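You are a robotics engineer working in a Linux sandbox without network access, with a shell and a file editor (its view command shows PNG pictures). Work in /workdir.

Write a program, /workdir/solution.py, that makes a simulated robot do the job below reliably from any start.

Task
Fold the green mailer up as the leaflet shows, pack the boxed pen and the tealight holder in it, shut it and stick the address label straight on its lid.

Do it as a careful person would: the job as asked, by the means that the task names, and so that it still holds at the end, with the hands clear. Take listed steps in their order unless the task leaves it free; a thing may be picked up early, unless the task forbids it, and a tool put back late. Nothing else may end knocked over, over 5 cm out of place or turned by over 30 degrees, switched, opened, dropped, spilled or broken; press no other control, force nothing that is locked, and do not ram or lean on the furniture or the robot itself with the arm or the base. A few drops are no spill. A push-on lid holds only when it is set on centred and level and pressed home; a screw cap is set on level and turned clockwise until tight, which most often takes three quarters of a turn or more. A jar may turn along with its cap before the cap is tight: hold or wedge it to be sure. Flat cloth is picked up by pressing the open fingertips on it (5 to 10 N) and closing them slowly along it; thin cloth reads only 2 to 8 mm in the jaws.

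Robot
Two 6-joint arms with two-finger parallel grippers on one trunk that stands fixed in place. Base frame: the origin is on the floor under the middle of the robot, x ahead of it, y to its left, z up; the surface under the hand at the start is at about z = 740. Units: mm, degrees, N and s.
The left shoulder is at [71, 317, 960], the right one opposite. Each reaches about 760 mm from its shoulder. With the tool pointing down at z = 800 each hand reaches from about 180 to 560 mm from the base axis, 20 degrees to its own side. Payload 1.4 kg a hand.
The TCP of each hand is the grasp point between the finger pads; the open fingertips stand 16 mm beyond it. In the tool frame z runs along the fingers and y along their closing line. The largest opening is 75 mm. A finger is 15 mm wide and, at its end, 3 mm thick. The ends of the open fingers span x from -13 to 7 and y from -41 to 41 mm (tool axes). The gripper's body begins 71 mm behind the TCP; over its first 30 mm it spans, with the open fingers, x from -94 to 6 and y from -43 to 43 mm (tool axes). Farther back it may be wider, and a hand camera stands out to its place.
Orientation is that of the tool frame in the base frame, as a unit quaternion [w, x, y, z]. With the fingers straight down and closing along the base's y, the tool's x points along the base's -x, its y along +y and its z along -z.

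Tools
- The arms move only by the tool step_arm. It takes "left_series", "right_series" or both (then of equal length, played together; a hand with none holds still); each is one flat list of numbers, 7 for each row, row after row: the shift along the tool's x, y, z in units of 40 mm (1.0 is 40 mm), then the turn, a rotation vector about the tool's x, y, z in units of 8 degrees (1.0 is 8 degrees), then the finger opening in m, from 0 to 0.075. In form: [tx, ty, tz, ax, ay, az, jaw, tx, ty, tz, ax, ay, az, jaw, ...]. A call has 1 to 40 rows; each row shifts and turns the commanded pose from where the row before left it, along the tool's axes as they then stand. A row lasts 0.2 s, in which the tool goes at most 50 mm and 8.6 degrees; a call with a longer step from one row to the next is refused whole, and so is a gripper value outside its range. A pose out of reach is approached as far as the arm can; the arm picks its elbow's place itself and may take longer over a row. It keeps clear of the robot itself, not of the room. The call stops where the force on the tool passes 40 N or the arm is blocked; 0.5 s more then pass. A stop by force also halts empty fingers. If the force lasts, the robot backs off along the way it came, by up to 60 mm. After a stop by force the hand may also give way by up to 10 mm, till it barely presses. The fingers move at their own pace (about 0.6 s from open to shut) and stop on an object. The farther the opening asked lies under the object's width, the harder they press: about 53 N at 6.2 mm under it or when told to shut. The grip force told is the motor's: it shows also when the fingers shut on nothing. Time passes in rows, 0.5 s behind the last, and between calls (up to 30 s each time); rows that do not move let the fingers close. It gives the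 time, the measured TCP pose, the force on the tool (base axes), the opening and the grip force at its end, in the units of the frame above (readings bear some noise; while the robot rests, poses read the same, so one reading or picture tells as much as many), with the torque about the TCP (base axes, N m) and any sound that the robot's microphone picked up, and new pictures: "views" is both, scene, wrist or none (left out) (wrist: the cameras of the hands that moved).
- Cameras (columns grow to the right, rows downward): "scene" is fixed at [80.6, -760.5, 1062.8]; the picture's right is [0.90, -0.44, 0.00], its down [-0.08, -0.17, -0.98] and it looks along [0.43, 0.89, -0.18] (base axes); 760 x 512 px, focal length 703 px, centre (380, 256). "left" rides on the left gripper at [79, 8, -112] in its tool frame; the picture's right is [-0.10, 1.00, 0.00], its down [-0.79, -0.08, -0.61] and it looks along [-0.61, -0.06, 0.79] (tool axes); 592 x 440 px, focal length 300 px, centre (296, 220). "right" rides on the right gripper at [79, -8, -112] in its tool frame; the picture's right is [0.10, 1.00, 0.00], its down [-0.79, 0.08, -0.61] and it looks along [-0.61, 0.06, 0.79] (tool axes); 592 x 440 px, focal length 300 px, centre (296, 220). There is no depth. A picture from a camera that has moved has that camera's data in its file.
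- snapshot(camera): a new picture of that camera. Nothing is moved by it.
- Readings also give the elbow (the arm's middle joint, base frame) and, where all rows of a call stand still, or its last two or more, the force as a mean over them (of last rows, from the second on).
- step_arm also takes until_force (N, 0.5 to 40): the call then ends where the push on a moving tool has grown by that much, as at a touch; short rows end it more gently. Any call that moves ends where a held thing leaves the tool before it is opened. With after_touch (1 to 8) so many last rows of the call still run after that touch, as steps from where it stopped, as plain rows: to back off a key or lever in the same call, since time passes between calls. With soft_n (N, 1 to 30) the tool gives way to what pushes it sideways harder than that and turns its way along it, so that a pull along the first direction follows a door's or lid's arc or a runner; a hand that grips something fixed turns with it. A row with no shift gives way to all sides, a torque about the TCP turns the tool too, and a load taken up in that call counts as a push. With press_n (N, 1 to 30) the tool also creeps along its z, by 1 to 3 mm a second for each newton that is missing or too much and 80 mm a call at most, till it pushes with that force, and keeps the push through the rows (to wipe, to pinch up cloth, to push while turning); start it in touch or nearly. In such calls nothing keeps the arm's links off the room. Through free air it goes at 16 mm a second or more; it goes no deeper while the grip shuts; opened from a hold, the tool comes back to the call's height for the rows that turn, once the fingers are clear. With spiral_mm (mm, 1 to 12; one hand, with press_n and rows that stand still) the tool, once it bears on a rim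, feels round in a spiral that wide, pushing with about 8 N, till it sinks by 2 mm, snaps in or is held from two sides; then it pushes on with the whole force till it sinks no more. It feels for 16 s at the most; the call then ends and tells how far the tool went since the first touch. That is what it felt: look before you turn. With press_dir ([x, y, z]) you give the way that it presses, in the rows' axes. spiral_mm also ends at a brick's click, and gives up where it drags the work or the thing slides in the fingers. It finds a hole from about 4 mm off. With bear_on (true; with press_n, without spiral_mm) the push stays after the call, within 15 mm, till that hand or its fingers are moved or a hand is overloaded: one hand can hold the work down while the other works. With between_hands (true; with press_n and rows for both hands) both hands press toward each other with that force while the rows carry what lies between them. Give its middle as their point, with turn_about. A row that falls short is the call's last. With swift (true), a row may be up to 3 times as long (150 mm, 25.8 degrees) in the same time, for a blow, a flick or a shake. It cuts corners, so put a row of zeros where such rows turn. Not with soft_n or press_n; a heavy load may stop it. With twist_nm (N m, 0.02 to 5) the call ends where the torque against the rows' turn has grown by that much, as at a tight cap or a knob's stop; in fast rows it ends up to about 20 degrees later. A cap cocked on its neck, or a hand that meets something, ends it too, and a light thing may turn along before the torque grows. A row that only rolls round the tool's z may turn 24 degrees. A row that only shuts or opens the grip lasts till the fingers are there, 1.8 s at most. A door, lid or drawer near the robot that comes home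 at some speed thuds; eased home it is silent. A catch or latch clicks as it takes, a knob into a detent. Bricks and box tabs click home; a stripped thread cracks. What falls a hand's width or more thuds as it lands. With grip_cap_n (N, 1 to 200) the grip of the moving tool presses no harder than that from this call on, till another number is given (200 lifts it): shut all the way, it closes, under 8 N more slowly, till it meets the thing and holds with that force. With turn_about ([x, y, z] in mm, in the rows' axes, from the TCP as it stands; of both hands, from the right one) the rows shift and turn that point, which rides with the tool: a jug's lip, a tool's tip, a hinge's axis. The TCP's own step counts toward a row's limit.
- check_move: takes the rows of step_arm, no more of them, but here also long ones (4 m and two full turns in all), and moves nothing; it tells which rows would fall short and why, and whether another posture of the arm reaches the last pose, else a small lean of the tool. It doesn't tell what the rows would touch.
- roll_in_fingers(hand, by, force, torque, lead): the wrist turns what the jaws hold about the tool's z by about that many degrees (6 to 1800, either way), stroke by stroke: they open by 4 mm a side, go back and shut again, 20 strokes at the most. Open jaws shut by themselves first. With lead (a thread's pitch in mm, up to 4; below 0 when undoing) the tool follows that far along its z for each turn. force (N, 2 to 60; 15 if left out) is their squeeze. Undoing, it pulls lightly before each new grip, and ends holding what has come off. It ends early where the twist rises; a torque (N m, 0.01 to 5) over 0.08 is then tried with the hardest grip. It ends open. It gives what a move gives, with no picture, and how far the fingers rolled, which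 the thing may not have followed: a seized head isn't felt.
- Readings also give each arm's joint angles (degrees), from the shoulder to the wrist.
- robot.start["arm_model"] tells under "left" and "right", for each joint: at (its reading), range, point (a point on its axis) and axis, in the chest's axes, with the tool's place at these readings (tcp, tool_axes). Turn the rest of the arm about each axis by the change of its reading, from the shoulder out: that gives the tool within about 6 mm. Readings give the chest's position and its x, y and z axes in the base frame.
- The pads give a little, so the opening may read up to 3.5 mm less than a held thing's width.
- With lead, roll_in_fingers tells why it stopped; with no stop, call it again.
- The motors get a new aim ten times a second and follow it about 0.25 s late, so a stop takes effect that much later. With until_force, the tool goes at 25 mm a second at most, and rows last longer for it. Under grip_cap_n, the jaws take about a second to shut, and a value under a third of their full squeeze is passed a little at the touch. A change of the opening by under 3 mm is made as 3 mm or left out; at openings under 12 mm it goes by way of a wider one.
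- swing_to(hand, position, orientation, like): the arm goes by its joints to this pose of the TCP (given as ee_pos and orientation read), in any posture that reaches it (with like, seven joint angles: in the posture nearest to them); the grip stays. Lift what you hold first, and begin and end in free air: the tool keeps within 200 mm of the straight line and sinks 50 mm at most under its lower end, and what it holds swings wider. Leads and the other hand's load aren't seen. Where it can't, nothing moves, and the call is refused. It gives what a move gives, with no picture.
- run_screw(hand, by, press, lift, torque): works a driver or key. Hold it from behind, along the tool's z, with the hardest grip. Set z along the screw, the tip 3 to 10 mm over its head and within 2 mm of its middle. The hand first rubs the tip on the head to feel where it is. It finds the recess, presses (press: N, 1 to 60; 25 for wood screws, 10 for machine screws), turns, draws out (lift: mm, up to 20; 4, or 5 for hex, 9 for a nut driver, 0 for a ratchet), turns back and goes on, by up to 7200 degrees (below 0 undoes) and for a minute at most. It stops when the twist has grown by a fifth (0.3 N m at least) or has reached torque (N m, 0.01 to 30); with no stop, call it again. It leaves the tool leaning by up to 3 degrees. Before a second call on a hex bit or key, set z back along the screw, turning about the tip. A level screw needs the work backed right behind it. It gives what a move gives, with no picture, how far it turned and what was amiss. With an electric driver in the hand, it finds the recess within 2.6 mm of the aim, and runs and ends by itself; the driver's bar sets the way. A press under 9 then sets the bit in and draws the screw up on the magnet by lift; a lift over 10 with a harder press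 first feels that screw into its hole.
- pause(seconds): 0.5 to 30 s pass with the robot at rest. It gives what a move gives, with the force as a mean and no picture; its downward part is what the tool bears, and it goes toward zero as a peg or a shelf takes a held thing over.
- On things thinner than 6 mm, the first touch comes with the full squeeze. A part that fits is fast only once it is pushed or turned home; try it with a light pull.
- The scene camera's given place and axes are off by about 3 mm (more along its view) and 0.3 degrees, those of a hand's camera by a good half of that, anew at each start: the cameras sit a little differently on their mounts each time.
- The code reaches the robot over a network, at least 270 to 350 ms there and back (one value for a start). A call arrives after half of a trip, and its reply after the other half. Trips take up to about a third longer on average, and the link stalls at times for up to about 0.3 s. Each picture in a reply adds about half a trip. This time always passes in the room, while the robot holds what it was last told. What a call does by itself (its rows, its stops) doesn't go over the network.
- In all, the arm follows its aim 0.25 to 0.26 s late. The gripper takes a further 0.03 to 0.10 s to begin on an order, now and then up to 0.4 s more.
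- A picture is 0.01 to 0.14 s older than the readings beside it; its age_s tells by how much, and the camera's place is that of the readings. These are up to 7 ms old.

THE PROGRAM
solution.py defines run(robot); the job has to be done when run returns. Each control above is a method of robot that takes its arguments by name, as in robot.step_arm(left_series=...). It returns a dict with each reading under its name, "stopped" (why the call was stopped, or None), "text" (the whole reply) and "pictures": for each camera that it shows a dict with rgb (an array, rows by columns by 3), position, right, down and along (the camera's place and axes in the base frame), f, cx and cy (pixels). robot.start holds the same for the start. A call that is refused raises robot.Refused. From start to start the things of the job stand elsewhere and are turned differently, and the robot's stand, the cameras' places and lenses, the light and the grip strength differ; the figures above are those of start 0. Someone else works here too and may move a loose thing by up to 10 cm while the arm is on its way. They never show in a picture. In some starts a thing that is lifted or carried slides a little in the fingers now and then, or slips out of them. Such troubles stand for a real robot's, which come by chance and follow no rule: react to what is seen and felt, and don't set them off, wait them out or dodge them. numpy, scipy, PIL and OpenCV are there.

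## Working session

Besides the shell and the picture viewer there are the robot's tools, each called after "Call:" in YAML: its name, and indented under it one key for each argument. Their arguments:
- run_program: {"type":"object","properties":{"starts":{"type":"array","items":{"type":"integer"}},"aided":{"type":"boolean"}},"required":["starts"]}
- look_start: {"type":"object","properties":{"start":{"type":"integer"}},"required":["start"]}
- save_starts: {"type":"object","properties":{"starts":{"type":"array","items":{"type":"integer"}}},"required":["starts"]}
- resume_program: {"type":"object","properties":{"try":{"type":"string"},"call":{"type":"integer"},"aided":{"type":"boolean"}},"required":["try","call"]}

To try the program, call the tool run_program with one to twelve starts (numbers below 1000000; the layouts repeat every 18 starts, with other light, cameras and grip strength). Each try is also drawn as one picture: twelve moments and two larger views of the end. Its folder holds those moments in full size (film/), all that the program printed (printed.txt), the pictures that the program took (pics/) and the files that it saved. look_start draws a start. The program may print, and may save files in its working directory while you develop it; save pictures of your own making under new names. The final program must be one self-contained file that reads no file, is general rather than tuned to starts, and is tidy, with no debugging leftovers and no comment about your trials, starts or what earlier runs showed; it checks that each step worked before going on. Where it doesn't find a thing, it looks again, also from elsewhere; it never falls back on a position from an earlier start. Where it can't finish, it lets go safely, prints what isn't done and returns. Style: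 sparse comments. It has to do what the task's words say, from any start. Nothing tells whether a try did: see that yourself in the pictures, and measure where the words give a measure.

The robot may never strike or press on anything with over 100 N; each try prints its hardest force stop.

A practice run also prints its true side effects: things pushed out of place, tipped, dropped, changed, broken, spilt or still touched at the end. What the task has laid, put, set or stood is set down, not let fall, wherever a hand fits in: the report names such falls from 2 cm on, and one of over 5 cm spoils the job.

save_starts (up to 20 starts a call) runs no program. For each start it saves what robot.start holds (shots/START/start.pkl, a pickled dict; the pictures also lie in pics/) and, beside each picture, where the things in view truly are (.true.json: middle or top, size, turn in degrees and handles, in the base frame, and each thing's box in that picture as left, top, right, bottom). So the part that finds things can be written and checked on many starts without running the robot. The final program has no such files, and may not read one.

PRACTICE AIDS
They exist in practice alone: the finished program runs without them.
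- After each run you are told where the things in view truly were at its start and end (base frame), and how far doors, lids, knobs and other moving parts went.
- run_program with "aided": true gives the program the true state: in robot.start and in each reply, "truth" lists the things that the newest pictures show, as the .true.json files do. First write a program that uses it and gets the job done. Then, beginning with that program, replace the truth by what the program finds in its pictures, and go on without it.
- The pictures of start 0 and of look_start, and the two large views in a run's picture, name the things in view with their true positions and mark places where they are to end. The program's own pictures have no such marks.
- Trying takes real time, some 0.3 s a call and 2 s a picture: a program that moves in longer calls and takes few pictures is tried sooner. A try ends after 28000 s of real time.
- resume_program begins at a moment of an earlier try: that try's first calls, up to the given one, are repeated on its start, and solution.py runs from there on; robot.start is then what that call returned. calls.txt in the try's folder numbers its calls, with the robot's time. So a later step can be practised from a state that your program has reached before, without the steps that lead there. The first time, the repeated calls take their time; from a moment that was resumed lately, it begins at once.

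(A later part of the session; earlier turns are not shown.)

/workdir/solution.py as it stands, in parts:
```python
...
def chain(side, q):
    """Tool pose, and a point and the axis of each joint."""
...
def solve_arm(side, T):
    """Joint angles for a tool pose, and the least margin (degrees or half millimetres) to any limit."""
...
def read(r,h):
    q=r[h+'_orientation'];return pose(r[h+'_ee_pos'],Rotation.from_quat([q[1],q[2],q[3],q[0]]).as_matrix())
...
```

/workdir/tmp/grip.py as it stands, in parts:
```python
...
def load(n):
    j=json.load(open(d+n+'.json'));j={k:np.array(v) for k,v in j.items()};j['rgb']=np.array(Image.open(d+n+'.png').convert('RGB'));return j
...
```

View /workdir/tmp/o.png

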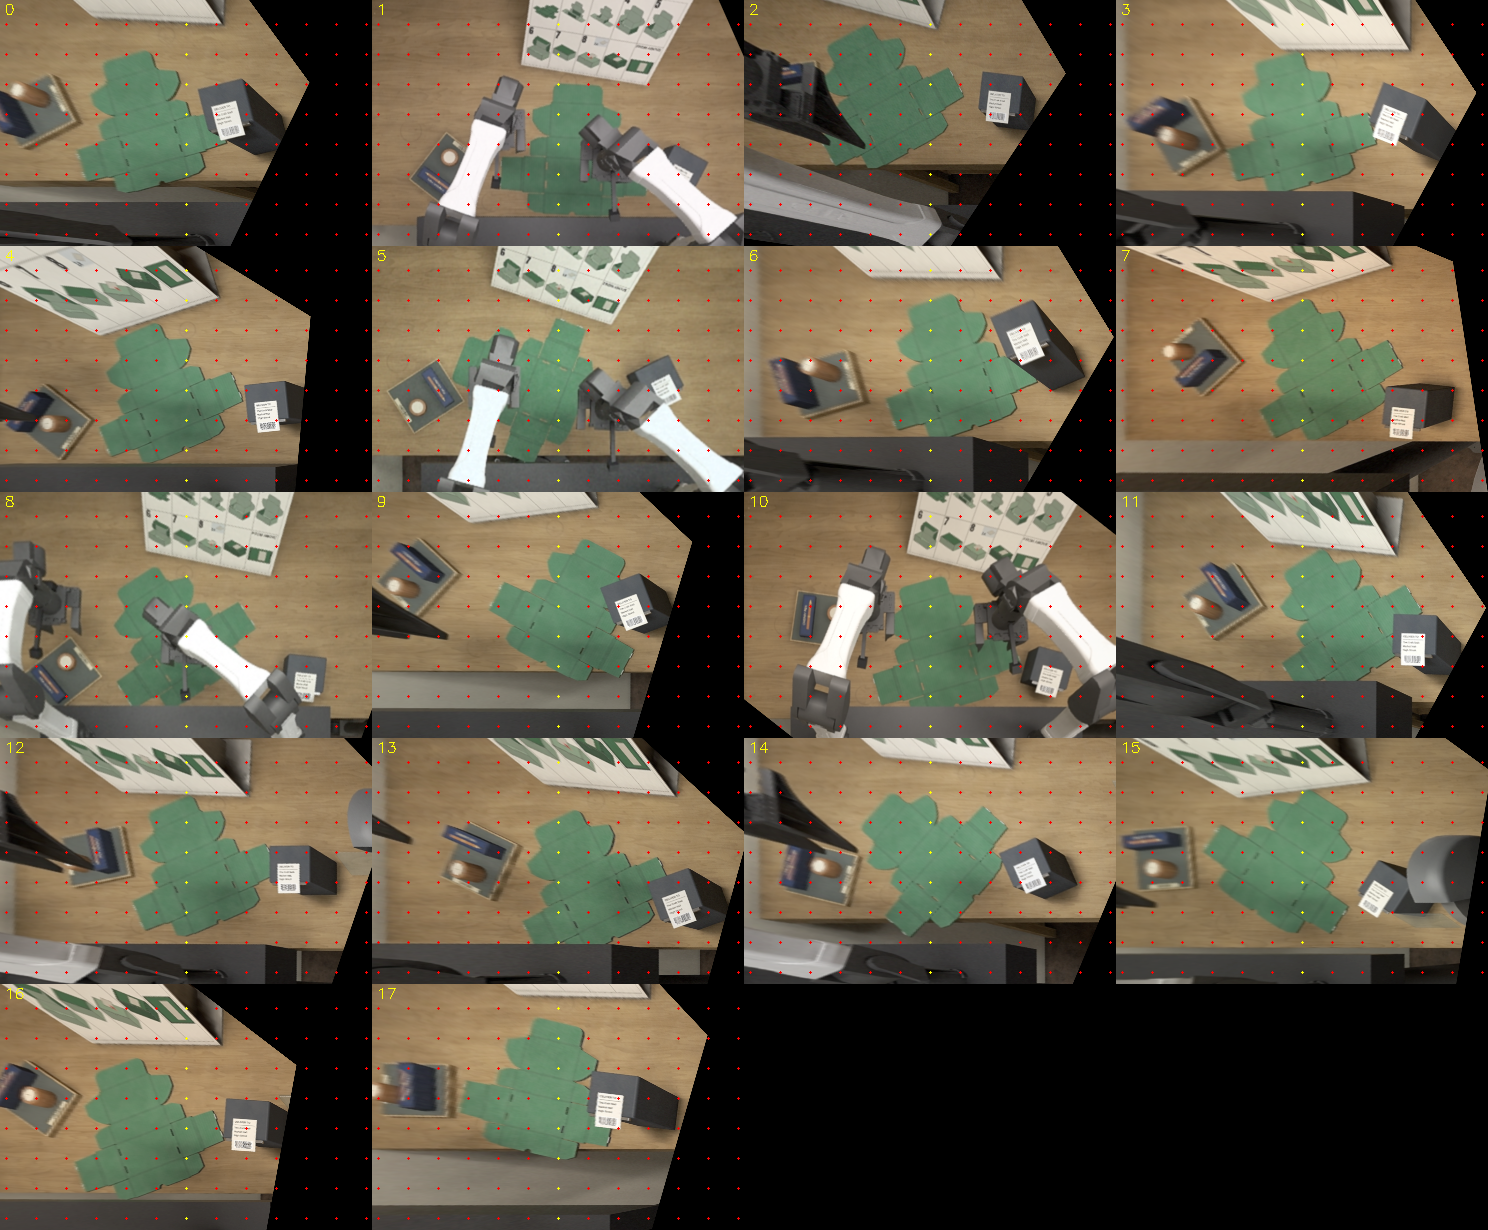

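```bash
cd /workdir
python3 - <<'E'
import pickle,numpy as np
def tri(obs):
    A=np.zeros((3,3));b=np.zeros(3)
    for s,(u,v) in obs:
        p=pickle.load(open(f'/workdir/shots/{s}/start.pkl','rb'))['pictures']['scene']
        d=p['along']+(u+.5-p['cx'])/p['f']*p['right']+(v+.5-p['cy'])/p['f']*p['down'];d/=np.linalg.norm(d)
        M=np.eye(3)-np.outer(d,d);A+=M;b+=M@p['position']
    return np.linalg.solve(A,b).round(0)
print('front top',tri([(7,(203,342)),(12,(281,398)),(14,(251,396)),(4,(258,463)),(13,(279,332))]))
print('front bottom',tri([(7,(210,378)),(12,(283,441)),(14,(254,435)),(13,(282,404))]))
print('back top',tri([(7,(37,329)),(12,(79,434)),(14,(48,442))]))
print('far front top',tri([(7,(343,180)),(14,(145,201)),(15,(260,191)),(4,(289,178))]))
print('mast foot',tri([(1,(493,280)),(5,(481,210)),(8,(315,320)),(10,(500,406))]))
E
cat > tmp/stiff.py <<'E'
import sys,pickle;sys.path.insert(0,'/workdir')
from solution import *
np.set_printoptions(precision=2,suppress=True,linewidth=220)
for f in ('runs/011_start3/calls.pkl',):
  f=open(f,'rb')
  while True:
    try: h,P,r=pickle.load(f)
    except EOFError: break
    T=read(r,h);q=solve_arm(h,T)[0];qc=solve_arm(h,P)[0]
    _,pts,ax=chain(h,q);J=np.vstack([np.cross(ax,T[:3,3]-pts).T/1000,ax.T])
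    print(h,'dq',q-qc,'tau',J.T@np.r_[r[h+'_wrist_force'],r[h+'_wrist_torque']],'J F',J[:3].T@r[h+'_wrist_force'])
E
python3 tmp/stiff.py
```

```text
front top [ 165. -441.  865.]
front bottom [ 164. -431.  795.]
back top [ -78. -430.  855.]
far front top [148. 555. 825.]
mast foot [-46.  -1. 838.]
right dq [-0.04 -0.6   0.87 -0.84 -0.12 -0.47] tau [ 0.24 -0.19 -0.1   0.08  0.18 -0.14] J F [ 0.31 -0.22 -0.13  0.06  0.22 -0.06]
left dq [ 0.16 -0.4  -0.01  0.19  0.12  0.45] tau [ 0.03 -0.45 -0.03  0.14 -0.02  0.11] J F [-0.05 -0.54 -0.13  0.04 -0.09  0.03]
left dq [ 0.27 -2.2  -0.19  0.84 -0.25  0.39] tau [ 0.27 -2.46 -0.86 -0.05 -0.14  0.13] J F [ 0.19 -2.59 -0.98 -0.17 -0.23  0.04]
right dq [-0.12 -0.17 -0.08 -0.05  0.26  0.31] tau [-0.6  -0.31 -1.52 -1.06 -0.24  0.15] J F [-0.68 -0.34 -1.55 -1.09 -0.32  0.08]
right dq [-0.27 -0.72 -0.    0.54  0.29  0.13] tau [-0.08 -0.41  0.44  0.57  0.01  0.07] J F [-0.15 -0.39  0.47  0.59  0.02 -0.  ]
right dq [-1.24 -0.73 -0.31  1.11 -2.08  0.87] tau [-1.69 -1.02 -0.49  0.13 -0.78  0.25] J F [-1.74 -1.   -0.46  0.15 -0.73  0.2 ]
right dq [ 0.01  0.54  0.02 -0.17 -0.99  0.18] tau [-0.64 -0.14 -1.48 -1.23 -0.47  0.19] J F [-0.73 -0.04 -1.38 -1.13 -0.39  0.08]
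right dq [-0.03 -0.2  -0.34  0.36 -0.89  0.14] tau [-0.63 -0.46 -1.67 -1.05 -0.34  0.11] J F [-0.73 -0.56 -1.77 -1.15 -0.29  0.05]
```

```bash
cd /workdir && ls -la . src exp tmp runs | head -120
```

```text
.:
total 64
drwxr-xr-x  9 agent agent 4096 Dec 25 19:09 .
drwxr-xr-x 22 root  root  4096 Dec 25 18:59 ..
-rw-r--r--  1 agent agent  268 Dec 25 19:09 build.py
drwxr-xr-x  2 agent agent 4096 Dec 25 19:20 exp
-rw-r--r--  1 agent agent  885 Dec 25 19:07 mont.py
drwxr-xr-x  2 agent agent 4096 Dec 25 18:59 pics
drwxr-xr-x 16 agent agent 4096 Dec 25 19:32 runs
-rw-r--r--  1 agent agent  843 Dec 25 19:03 sheet.py
drwxr-xr-x 20 agent agent 4096 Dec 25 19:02 shots
-rw-r--r--  1 agent agent 8797 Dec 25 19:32 solution.py
drwxr-xr-x  2 agent agent 4096 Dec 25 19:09 src
drwxr-xr-x  3 agent agent 4096 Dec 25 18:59 start0
drwxr-xr-x  2 agent agent 4096 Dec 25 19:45 tmp

exp:
total 20
drwxr-xr-x 2 agent agent 4096 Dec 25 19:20 .
drwxr-xr-x 9 agent agent 4096 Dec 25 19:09 ..
-rw-r--r-- 1 agent agent 2915 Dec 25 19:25 base.py
-rw-r--r-- 1 agent agent 1919 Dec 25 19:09 collect.py
-rw-r--r-- 1 agent agent 1297 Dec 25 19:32 e1.py

runs:
total 64
drwxr-xr-x 16 agent agent 4096 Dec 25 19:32 .
drwxr-xr-x  9 agent agent 4096 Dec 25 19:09 ..
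drwxr-xr-x  3 agent agent 4096 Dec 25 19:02 002_start1
drwxr-xr-x  4 agent agent 4096 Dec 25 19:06 003_start0
drwxr-xr-x  4 agent agent 4096 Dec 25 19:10 004_start1
drwxr-xr-x  4 agent agent 4096 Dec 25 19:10 004_start3
drwxr-xr-x  4 agent agent 4096 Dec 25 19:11 004_start9
drwxr-xr-x  4 agent agent 4096 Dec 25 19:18 005_start3
drwxr-xr-x  4 agent agent 4096 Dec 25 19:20 006_start3
drwxr-xr-x  4 agent agent 4096 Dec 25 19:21 007_start3
drwxr-xr-x  4 agent agent 4096 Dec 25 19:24 008_start3
drwxr-xr-x  4 agent agent 4096 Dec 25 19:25 009_start3
drwxr-xr-x  4 agent agent 4096 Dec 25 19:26 010_start3
drwxr-xr-x  4 agent agent 4096 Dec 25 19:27 011_start3
drwxr-xr-x  4 agent agent 4096 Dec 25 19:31 012_start3
drwxr-xr-x  4 agent agent 4096 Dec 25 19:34 013_start3

src:
total 16
drwxr-xr-x 2 agent agent 4096 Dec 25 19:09 .
drwxr-xr-x 9 agent agent 4096 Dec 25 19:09 ..
-rw-r--r-- 1 agent agent 1603 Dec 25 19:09 00_head.py
-rw-r--r-- 1 agent agent 2976 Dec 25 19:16 10_kin.py

tmp:
total 83664
drwxr-xr-x 2 agent agent     4096 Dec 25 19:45 .
drwxr-xr-x 9 agent agent     4096 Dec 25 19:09 ..
-rw-r--r-- 1 agent agent 66955040 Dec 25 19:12 D.pkl
-rw-r--r-- 1 agent agent     3595 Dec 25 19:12 bundle.py
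-rw-r--r-- 1 agent agent     1501 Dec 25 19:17 cal.pkl
-rw-r--r-- 1 agent agent      756 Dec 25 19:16 calib_off.py
-rw-r--r-- 1 agent agent     3132 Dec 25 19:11 flat.py
-rw-r--r-- 1 agent agent     1484 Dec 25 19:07 grip.py
-rw-r--r-- 1 agent agent     1825 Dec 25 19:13 kinfit.py
-rw-r--r-- 1 agent agent  1082444 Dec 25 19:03 leaf.png
-rw-r--r-- 1 agent agent      415 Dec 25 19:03 leaf.py
-rw-r--r-- 1 agent agent      606 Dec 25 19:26 lg.py
-rw-r--r-- 1 agent agent   835215 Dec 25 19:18 m.png
-rw-r--r-- 1 agent agent      847 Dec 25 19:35 maps.py
-rw-r--r-- 1 agent agent  1895497 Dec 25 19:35 o.png
-rw-r--r-- 1 agent agent  4854692 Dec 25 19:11 ortho.npy
-rw-r--r-- 1 agent agent      906 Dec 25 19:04 ortho.py
-rw-r--r-- 1 agent agent  3440113 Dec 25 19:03 sheet0.png
-rw-r--r-- 1 agent agent  3252824 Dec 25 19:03 sheet1.png
-rw-r--r-- 1 agent agent  3288121 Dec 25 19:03 sheet2.png
-rw-r--r-- 1 agent agent      509 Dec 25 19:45 stiff.py
```

```bash
cd /workdir && cat src/00_head.py src/10_kin.py exp/base.py exp/e1.py build.py
```

```text
"""Folds the green mailer, packs the pen and the tealight holder, shuts it and labels it."""
import cv2
import numpy as np
from scipy.optimize import least_squares
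from scipy.spatial.transform import Rotation

DESK = 740.0
UP = np.array([0.0, 0.0, 1.0])


class Failed(Exception):
    pass


def vec(*a):
    return np.array(a, float)


def unit(v):
    return v / np.linalg.norm(v)


def wrap(a):
    return (a + 180.0) % 360.0 - 180.0


def cosd(a):
    return np.cos(np.radians(a))


def sind(a):
    return np.sin(np.radians(a))


def atan2d(y, x):
    return np.degrees(np.arctan2(y, x))


def rx(a):
    c, s = cosd(a), sind(a)
    return np.array([[1, 0, 0], [0, c, -s], [0, s, c]])


def ry(a):
    c, s = cosd(a), sind(a)
    return np.array([[c, 0, s], [0, 1, 0], [-s, 0, c]])


def rz(a):
    c, s = cosd(a), sind(a)
    return np.array([[c, -s, 0], [s, c, 0], [0, 0, 1]])


def rot(v):
    return cv2.Rodrigues(np.radians(np.asarray(v, float)))[0]


def rotvec(R):
    return np.degrees(Rotation.from_matrix(R).as_rotvec())


def pose(p=(0, 0, 0), R=np.eye(3)):
    T = np.eye(4)
    T[:3, :3], T[:3, 3] = R, p
    return T


def inv(T):
    return pose(-T[:3, :3].T @ T[:3, 3], T[:3, :3].T)


def apply(T, P):
    return np.asarray(P, float) @ T[:3, :3].T + T[:3, 3]


def shifted(T, d):
    return pose(T[:3, 3] + d, T[:3, :3])


def blend(A, B, s):
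    turn = rot(s * rotvec(A[:3, :3].T @ B[:3, :3]))
    return pose(A[:3, 3] + s * (B[:3, 3] - A[:3, 3]), A[:3, :3] @ turn)


def apart(A, B):
    return np.linalg.norm(A[:3, 3] - B[:3, 3]), np.linalg.norm(rotvec(A[:3, :3].T @ B[:3, :3]))
# ---------------------------------------------------------------- arm geometry

DOWN = np.diag([-1.0, 1.0, -1.0])
SIDE = {'left': 1, 'right': -1}
SHOULDER_Z = 960.0
UPPER, FORE, FORE_BEND = 264.0, np.hypot(245.0, 60.0), atan2d(60.0, 245.0)
WRIST_TO_TCP = vec(44.0, 0.0, 166.3)
LIMITS = np.array([[-140, 140], [-88, 118], [14, 175], [-88, 88], [-88, 88], [-118, 118]], float)


def arm_base(side):
    return vec(60.0, 300.0 * SIDE[side], SHOULDER_Z)


def plain_joints(side, read):
    s = SIDE[side]
    return vec(-s * read[0], read[1], read[3], read[4], s * (read[5] - 90.0), s * read[6])


def chain(side, q):
    """Tool pose, and a point and the axis of each joint."""
    R0 = rz(q[0])
    p0 = arm_base(side)
    p1 = p0 + R0 @ vec(20, 0, 0)
    p2 = p1 + R0 @ ry(q[1]) @ vec(0, 0, UPPER)
    p3 = p2 + R0 @ ry(q[1] + q[2] - 90) @ vec(245, 0, 60)
    R3 = R0 @ ry(q[1] + q[2] + q[3] - 180)
    p4 = p3 + R3 @ vec(0, 0, -74)
    R4 = R3 @ rx(q[4])
    R = R4 @ rz(q[5]) @ DOWN
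    axes = np.array([UP, R0[:, 1], R0[:, 1], R0[:, 1], R3[:, 0], R4[:, 2]])
    return pose(p4 + R @ WRIST_TO_TCP, R), np.array([p0, p1, p2, p3, p4, p4]), axes


def solve_arm(side, T):
    """Joint angles for a tool pose, and the least margin (degrees or half millimetres) to any limit."""
    w = T[:3, 3] - T[:3, :3] @ WRIST_TO_TCP - arm_base(side)
    yaw = atan2d(w[1], w[0])
    M = rz(-yaw) @ T[:3, :3] @ DOWN
    pitch, roll, spin = atan2d(M[0, 2], M[2, 2]), -np.degrees(np.arcsin(np.clip(M[1, 2], -1, 1))), atan2d(M[1, 0], M[1, 1])
    r, h = np.hypot(w[0], w[1]) - 20 + 74 * sind(pitch), w[2] + 74 * cosd(pitch)
    d = np.hypot(r, h)
    bend = np.degrees(np.arccos(np.clip((d * d - UPPER ** 2 - FORE ** 2) / (2 * UPPER * FORE), -1, 1)))
    shoulder = atan2d(r, h) - atan2d(FORE * sind(bend), UPPER + FORE * cosd(bend))
    elbow = bend + FORE_BEND
    q = vec(yaw, shoulder, elbow, pitch + 180 - shoulder - elbow, roll, spin)
    slack = np.minimum(q - LIMITS[:, 0], LIMITS[:, 1] - q)
    slack[2] = min(LIMITS[2, 1] - elbow, (UPPER + FORE - d) / 2)
    return q, slack.min()


# Errors of the readings: joint offsets, give under gravity, tool offset, base offset.
ERROR_SPREAD = vec(2, 2, 2, 3, 2, 2, .001, .1, .15, .5, .6, .1, 4, 4, 4, .5, .5, .5, 9, 9, 6, .7, .7, .7)


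def true_pose(side, q, error):
    T, points, axes = chain(side, q)
    masses = ((1, (points[1] + points[2]) / 2, 1.3), (2, (points[2] + points[3]) / 2, 1.0),
              (3, (points[3] + points[4]) / 2, 0.45), (4, points[4], 0.4), (5, apply(T, (-40, 0, -90)), 0.7))
    torque = np.zeros(6)
    for last, centre, mass in masses:
        lever = centre - points[:last + 1]
        torque[:last + 1] += (axes[:last + 1, 1] * lever[:, 0] - axes[:last + 1, 0] * lever[:, 1]) * mass * 0.00981
    base = pose(arm_base(side))
    mount = base @ pose(error[18:21], rot(error[21:24])) @ inv(base)
    return mount @ chain(side, q + error[:6] + error[6:12] * torque)[0] @ pose(error[12:15], rot(error[15:18]))
import pickle,os,time
np.set_printoptions(precision=1,suppress=True,linewidth=220)
def read(r,h):
    q=r[h+'_orientation'];return pose(r[h+'_ee_pos'],Rotation.from_quat([q[1],q[2],q[3],q[0]]).as_matrix())
SHORT={'front wall':'F','back wall':'B','right front ear':'RFe','left front ear':'LFe','right back ear':'RBe','left back ear':'LBe','right outer wall':'Ro','left outer wall':'Lo','right wall top':'Rt','left wall top':'Lt','right inner wall':'Ri','left inner wall':'Li','lid':'lid','tuck flap':'tuck','left lid wing':'Lw','right lid wing':'Rw'}
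def tool(az,tilt,spin): return rz(az)@ry(-tilt)@rz(spin)@DOWN
def at(p,R,tip=(0,0,16)): return pose(np.array(p,float)-R@np.array(tip,float),R)
class X:
    def __init__(s,robot,start):
        s.robot=robot;s.r=robot.start;c=pickle.load(open('/workdir/tmp/cal.pkl','rb'))
        s.err={h:c[start,h] for h in SIDE};s.cmd={h:read(s.r,h) for h in SIDE};s.jaw={h:s.r[h+'_finger_gap'] for h in SIDE};s.n=0
        s.ang={};s.see();s.M=s.Mt.copy()
    def see(s):
        for t in s.r.get('truth',[]):
            if t['name']=='green mailer': s.Mt=pose((t['centre'][0],t['centre'][1],740),rz(t['yaw']));s.m=t
            if t['name'][13:] in SHORT: s.ang[SHORT[t['name'][13:]]]=t['now']
    def true(s,h,T): return true_pose(h,solve_arm(h,T)[0],s.err[h])
    def aim(s,h,T):
        A=T
        for i in range(4): A=A@inv(s.true(h,A))@T
        return A
    def now(s,h): return inv(s.M)@s.true(h,read(s.r,h))
    def go(s,h,Ts,jaw=None,mm=30,deg=8,tip=(0,0,16),say=True,**k):
        if jaw is not None: s.jaw[h]=jaw
        if isinstance(Ts,np.ndarray): Ts=[Ts]
        rows=[];P=s.cmd[h]
        for T in Ts:
            B=s.aim(h,s.M@T);A=P;d,a=apart(A,B);n=int(max(1,np.ceil(d/mm),np.ceil(a/deg)))
            if solve_arm(h,B)[1]<0: print('  UNREACH',solve_arm(h,B))
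            for i in range(1,n+1):
                Q=blend(A,B,i/n);D=inv(P)@Q;P=Q
                rows+=list(D[:3,3]/40)+list(rotvec(D[:3,:3])/8)+[s.jaw[h]/1000]
        for i in range(0,len(rows),280):
            s.r=s.robot.step_arm(**{h+'_series':rows[i:i+280]},**(k if i+280>=len(rows) else {}));s.n+=1
        s.cmd[h]=P;s.see();r=s.r
        pickle.dump((h,P,{k:v for k,v in r.items() if k not in('pictures','truth')}),open('calls.pkl','ab'))
        extra=[l for l in r['text'].split('\n') if not any(w in l for w in ('_ee_pos','_orientation','_wrist_','_finger_gap','_grasp_force','_joint angles','_elbow','mean force','chest','joints allow')) and not l.startswith('t:')]
        if r['stopped'] or any('short' in l for l in extra): s.cmd[h]=read(r,h)
        if say or extra: print(s.n,h[0],'want',apply(Ts[-1],tip),'got',apply(s.now(h),tip),'F',s.M[:3,:3].T@r[h+'_wrist_force'],'gap',r[h+'_finger_gap'],'M',(inv(s.M)@s.Mt)[:2,3].round(0),int(s.m['yaw']),'' if s.m['tilt']<1 else s.m['tilt'],{k:int(v) for k,v in s.ang.items() if abs(v)>=1},r['stopped'] or '',*extra)
        return r
def run(robot):
    x=X(robot,3)
    x.jaw['right']=30;tip=(0,-15,16);out=[]
    def say(t): print(t,apply(x.now('right'),tip),x.M[:3,:3].T@x.r['right_wrist_force'],x.ang['RFe'],x.ang['F'])
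    x.M=x.Mt.copy()
    R=tool(180,22,-90)
    g=lambda u,z,**k:x.go('right',at((u,-90,z),R,tip),tip=tip,say=False,**k)
    g(159,10);g(158,-5,mm=4)
    g(134,-4,mm=3)
    H=pose((94.8,0,1.2))
    P=at((134,-90,2),R,tip)
    for a in range(8,57,8):
        x.go('right',H@pose(R=ry(-a))@inv(H)@pose(R=np.eye(3))@at((134,-90,3),tool(180,22+a*.4,-90),tip),mm=3,deg=3,say=False);say(a)
    x.go('right',x.now('right')@pose((0,0,-25)),say=False);say('free')
    g(165,30,views='both');say('free')
    if x.ang['RFe']<6: return
    arc=lambda r,a:(94.8+r*cosd(a),1.5+r*sind(a))
    x.jaw['right']=0;tip=(0,0,16);R=tool(180,35,-90)
    g(160,10);g(158,0);g(143,0,mm=5);say('under')
    prev=10
    for a in (70,90,110,130,150,165,178):
        x.go('right',[at((arc(42,b)[0],-90,arc(42,b)[1]),R,tip) for b in np.linspace(prev,a,5)],tip=tip,mm=10,say=False);say(a)
        prev=max(15,a-100)
        x.go('right',[at((arc(42,b)[0],-90,arc(42,b)[1]),R,tip) for b in np.linspace(a,prev,5)],tip=tip,mm=10,say=False);say('  back')
    x.r=robot.pause(seconds=20);x.see();print(x.ang['RFe'])
    g(170,70,views='both')
import sys,glob
parts=sorted(glob.glob('/workdir/src/*.py'))+sys.argv[1:]
open('/workdir/solution.py','w').write('\n\n'.join(open(p).read().rstrip('\n')+'\n' for p in parts))
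import py_compile;py_compile.compile('/workdir/solution.py',cfile='/tmp/x.pyc',doraise=True)
```

View /workdir/tmp/leaf.png

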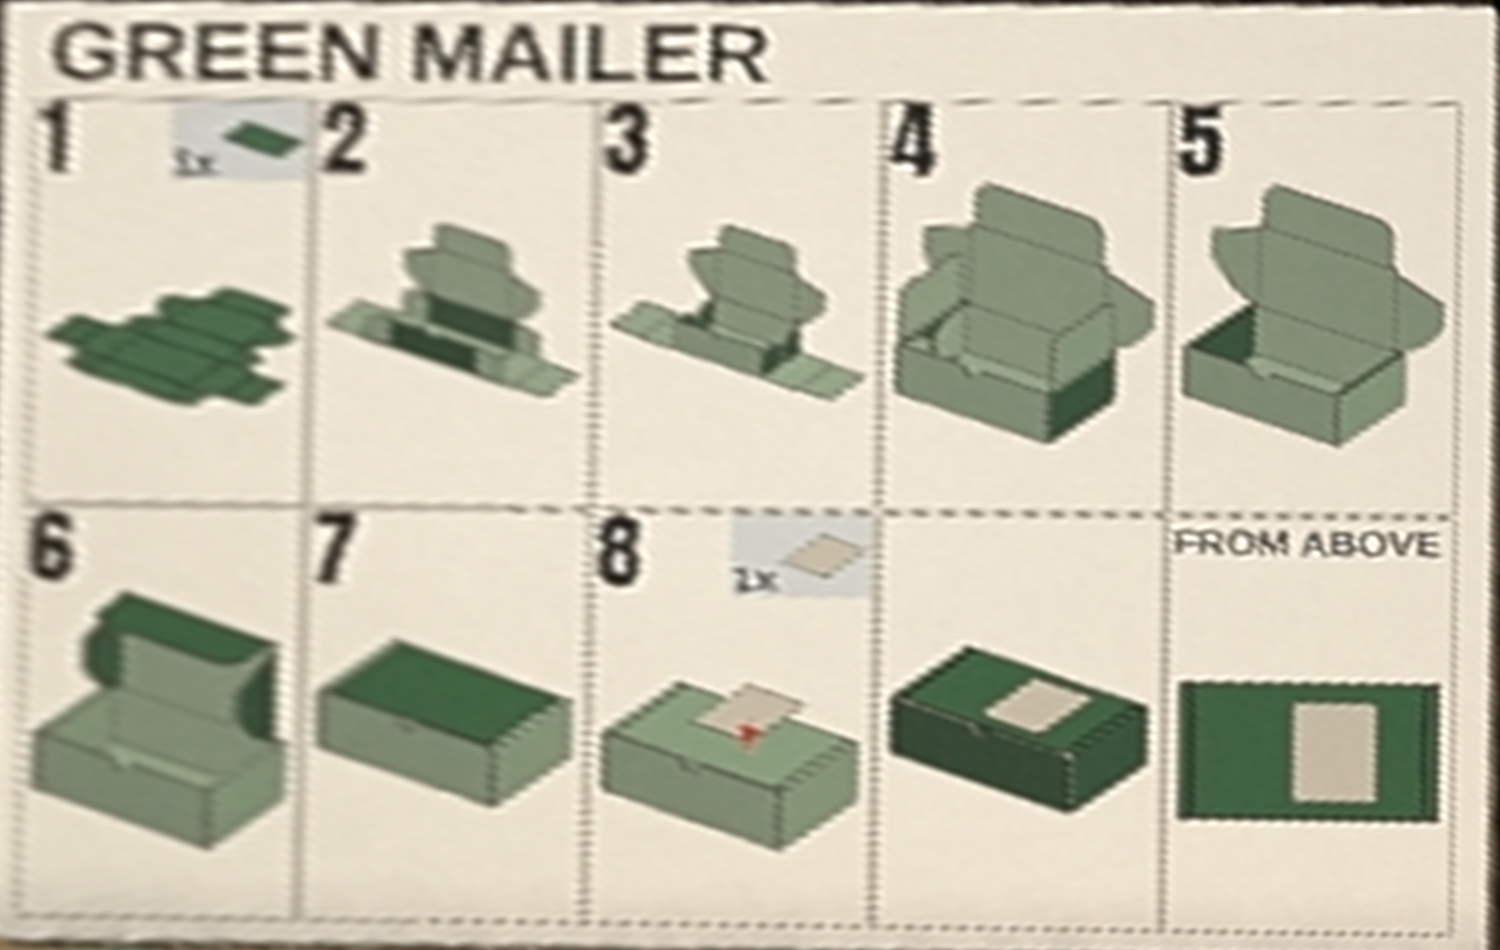

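```bash
cd /workdir && ls start0/pics runs/013_start3 runs/013_start3/* | head -60; cat shots/3/pics/000_scene.true.json | head -150
```

```text
runs/013_start3/calls.pkl
runs/013_start3/calls.txt
runs/013_start3/film.png
runs/013_start3/printed.txt
runs/013_start3/solution.py

runs/013_start3:
calls.pkl
calls.txt
film
film.png
pics
printed.txt
solution.py

runs/013_start3/film:
00_0s.png
01_5s.png
02_17s.png
03_22s.png
04_26s.png
05_41s.png
06_46s.png
07_58s.png
08_65s.png
09_71s.png
10_93s.png
11_94s.png

runs/013_start3/pics:
019_right.json
019_right.png
019_scene.json
019_scene.png
046_right.json
046_right.png
046_scene.json
046_scene.png

start0/pics:
000_left.json
000_left.png
000_right.json
000_right.png
000_scene.json
000_scene.png
{"time_s": 0.0, "things": [{"name": "green mailer", "centre": [384.0, -3.0, 741.0], "size": [196.0, 118.0, 3.0], "yaw": -75.0, "tilt": 0, "foot_top_z": [740.0, 743.0], "box": [227, 328, 377, 380]}, {"name": "boxed pen", "centre": [456.0, 402.0, 758.0], "size": [135.0, 40.0, 19.0], "yaw": -58.0, "tilt": 0, "foot_top_z": [749.0, 768.0], "box": [224, 270, 291, 290]}, {"name": "green mailer inside", "top": [387.0, -2.0, 743.0], "size": [152.0, 91.0], "yaw": -75.0}, {"name": "tealight holder", "centre": [388.0, 339.0, 759.0], "size": [56.0, 56.0, 20.0], "yaw": -60.0, "tilt": 0, "foot_top_z": [749.0, 769.0], "box": [217, 281, 248, 299]}, {"name": "address label", "centre": [360.0, -433.0, 815.0], "size": [64.0, 86.0, 0.0], "yaw": -111.0, "tilt": 0, "foot_top_z": [814.0, 816.0], "box": [404, 397, 518, 434]}, {"name": "green mailer right front ear", "centre": [326.0, -144.0, 741.0], "handles": [[335.0, -163.0, 741.0]], "moves": "turns", "axis": [-0.97, -0.26, 0.0], "pivot": [317.0, -119.0, 741.0], "now": -0.0, "shut_open": [90.0, 0.0], "box":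 [264, 379, 331, 403]}, {"name": "green mailer front wall", "centre": [294.0, -27.0, 741.0], "moves": "turns", "axis": [-0.26, 0.97, 0.0], "pivot": [327.0, -18.0, 741.0], "now": 0.0, "shut_open": [90.0, 0.0], "box": [188, 345, 308, 394]}, {"name": "green mailer right outer wall", "centre": [418.0, -131.0, 741.0], "moves": "turns", "axis": [-0.97, -0.26, 0.0], "pivot": [409.0, -98.0, 741.0], "now": -0.0, "shut_open": [90.0, 0.0], "box": [309, 358, 414, 396]}, {"name": "green mailer left inner wall", "centre": [330.0, 198.0, 741.0], "handles": [[323.0, 224.0, 741.0]], "moves": "turns", "axis": [0.97, 0.26, 0.0], "pivot": [339.0, 165.0, 741.0], "now": 0.0, "shut_open": [90.0, 0.0], "box": [184, 311, 263, 334]}, {"name": "green mailer left wall top", "centre": [339.0, 162.0, 741.0], "moves": "turns", "axis": [0.97, 0.26, 0.0], "pivot": [340.0, 159.0, 741.0], "now": 0.0, "shut_open": [90.0, 0.0], "box": [203, 319, 266, 334]}, {"name": "green mailer right wall top", "centre": [428.0, -168.0, 741.0], "moves": "turns", "axis": [-0.97, -0.26, 0.0], "pivot": [427.0, -164.0, 741.0], "now": 0.0, "shut_open": [90.0, 0.0], "box": [347, 371, 414, 396]}, {"name": "green mailer left outer wall", "centre": [349.0, 126.0, 741.0], "moves": "turns", "axis": [0.97, 0.26, 0.0], "pivot": [358.0, 92.0, 741.0], "now": -0.0, "shut_open": [90.0, 0.0], "box": [203, 319, 292, 345]}, {"name": "green mailer right inner wall", "centre": [437.0, -204.0, 741.0], "handles": [[444.0, -229.0, 741.0]], "moves": "turns", "axis": [-0.97, -0.26, 0.0], "pivot": [429.0, -171.0, 741.0], "now": 0.0, "shut_open": [90.0, 0.0], "box": [350, 372, 453, 412]}, {"name": "green mailer left back ear", "centre": [441.0, 138.0, 741.0], "handles": [[432.0, 157.0, 741.0]], "moves": "turns", "axis": [0.97, 0.26, 0.0], "pivot": [450.0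, 113.0, 741.0], "now": 0.0, "shut_open": [90.0, 0.0], "box": [277, 315, 325, 328]}, {"name": "green mailer left front ear", "centre": [263.0, 91.0, 741.0], "handles": [[262.0, 111.0, 741.0]], "moves": "turns", "axis": [0.97, 0.26, 0.0], "pivot": [268.0, 65.0, 741.0], "now": -0.0, "shut_open": [90.0, 0.0], "box": [179, 337, 225, 355]}, {"name": "green mailer right back ear", "centre": [504.0, -96.0, 741.0], "handles": [[505.0, -117.0, 741.0]], "moves": "turns", "axis": [-0.97, -0.26, 0.0], "pivot": [499.0, -70.0, 741.0], "now": 0.0, "shut_open": [90.0, 0.0], "box": [377, 346, 429, 367]}]}
```

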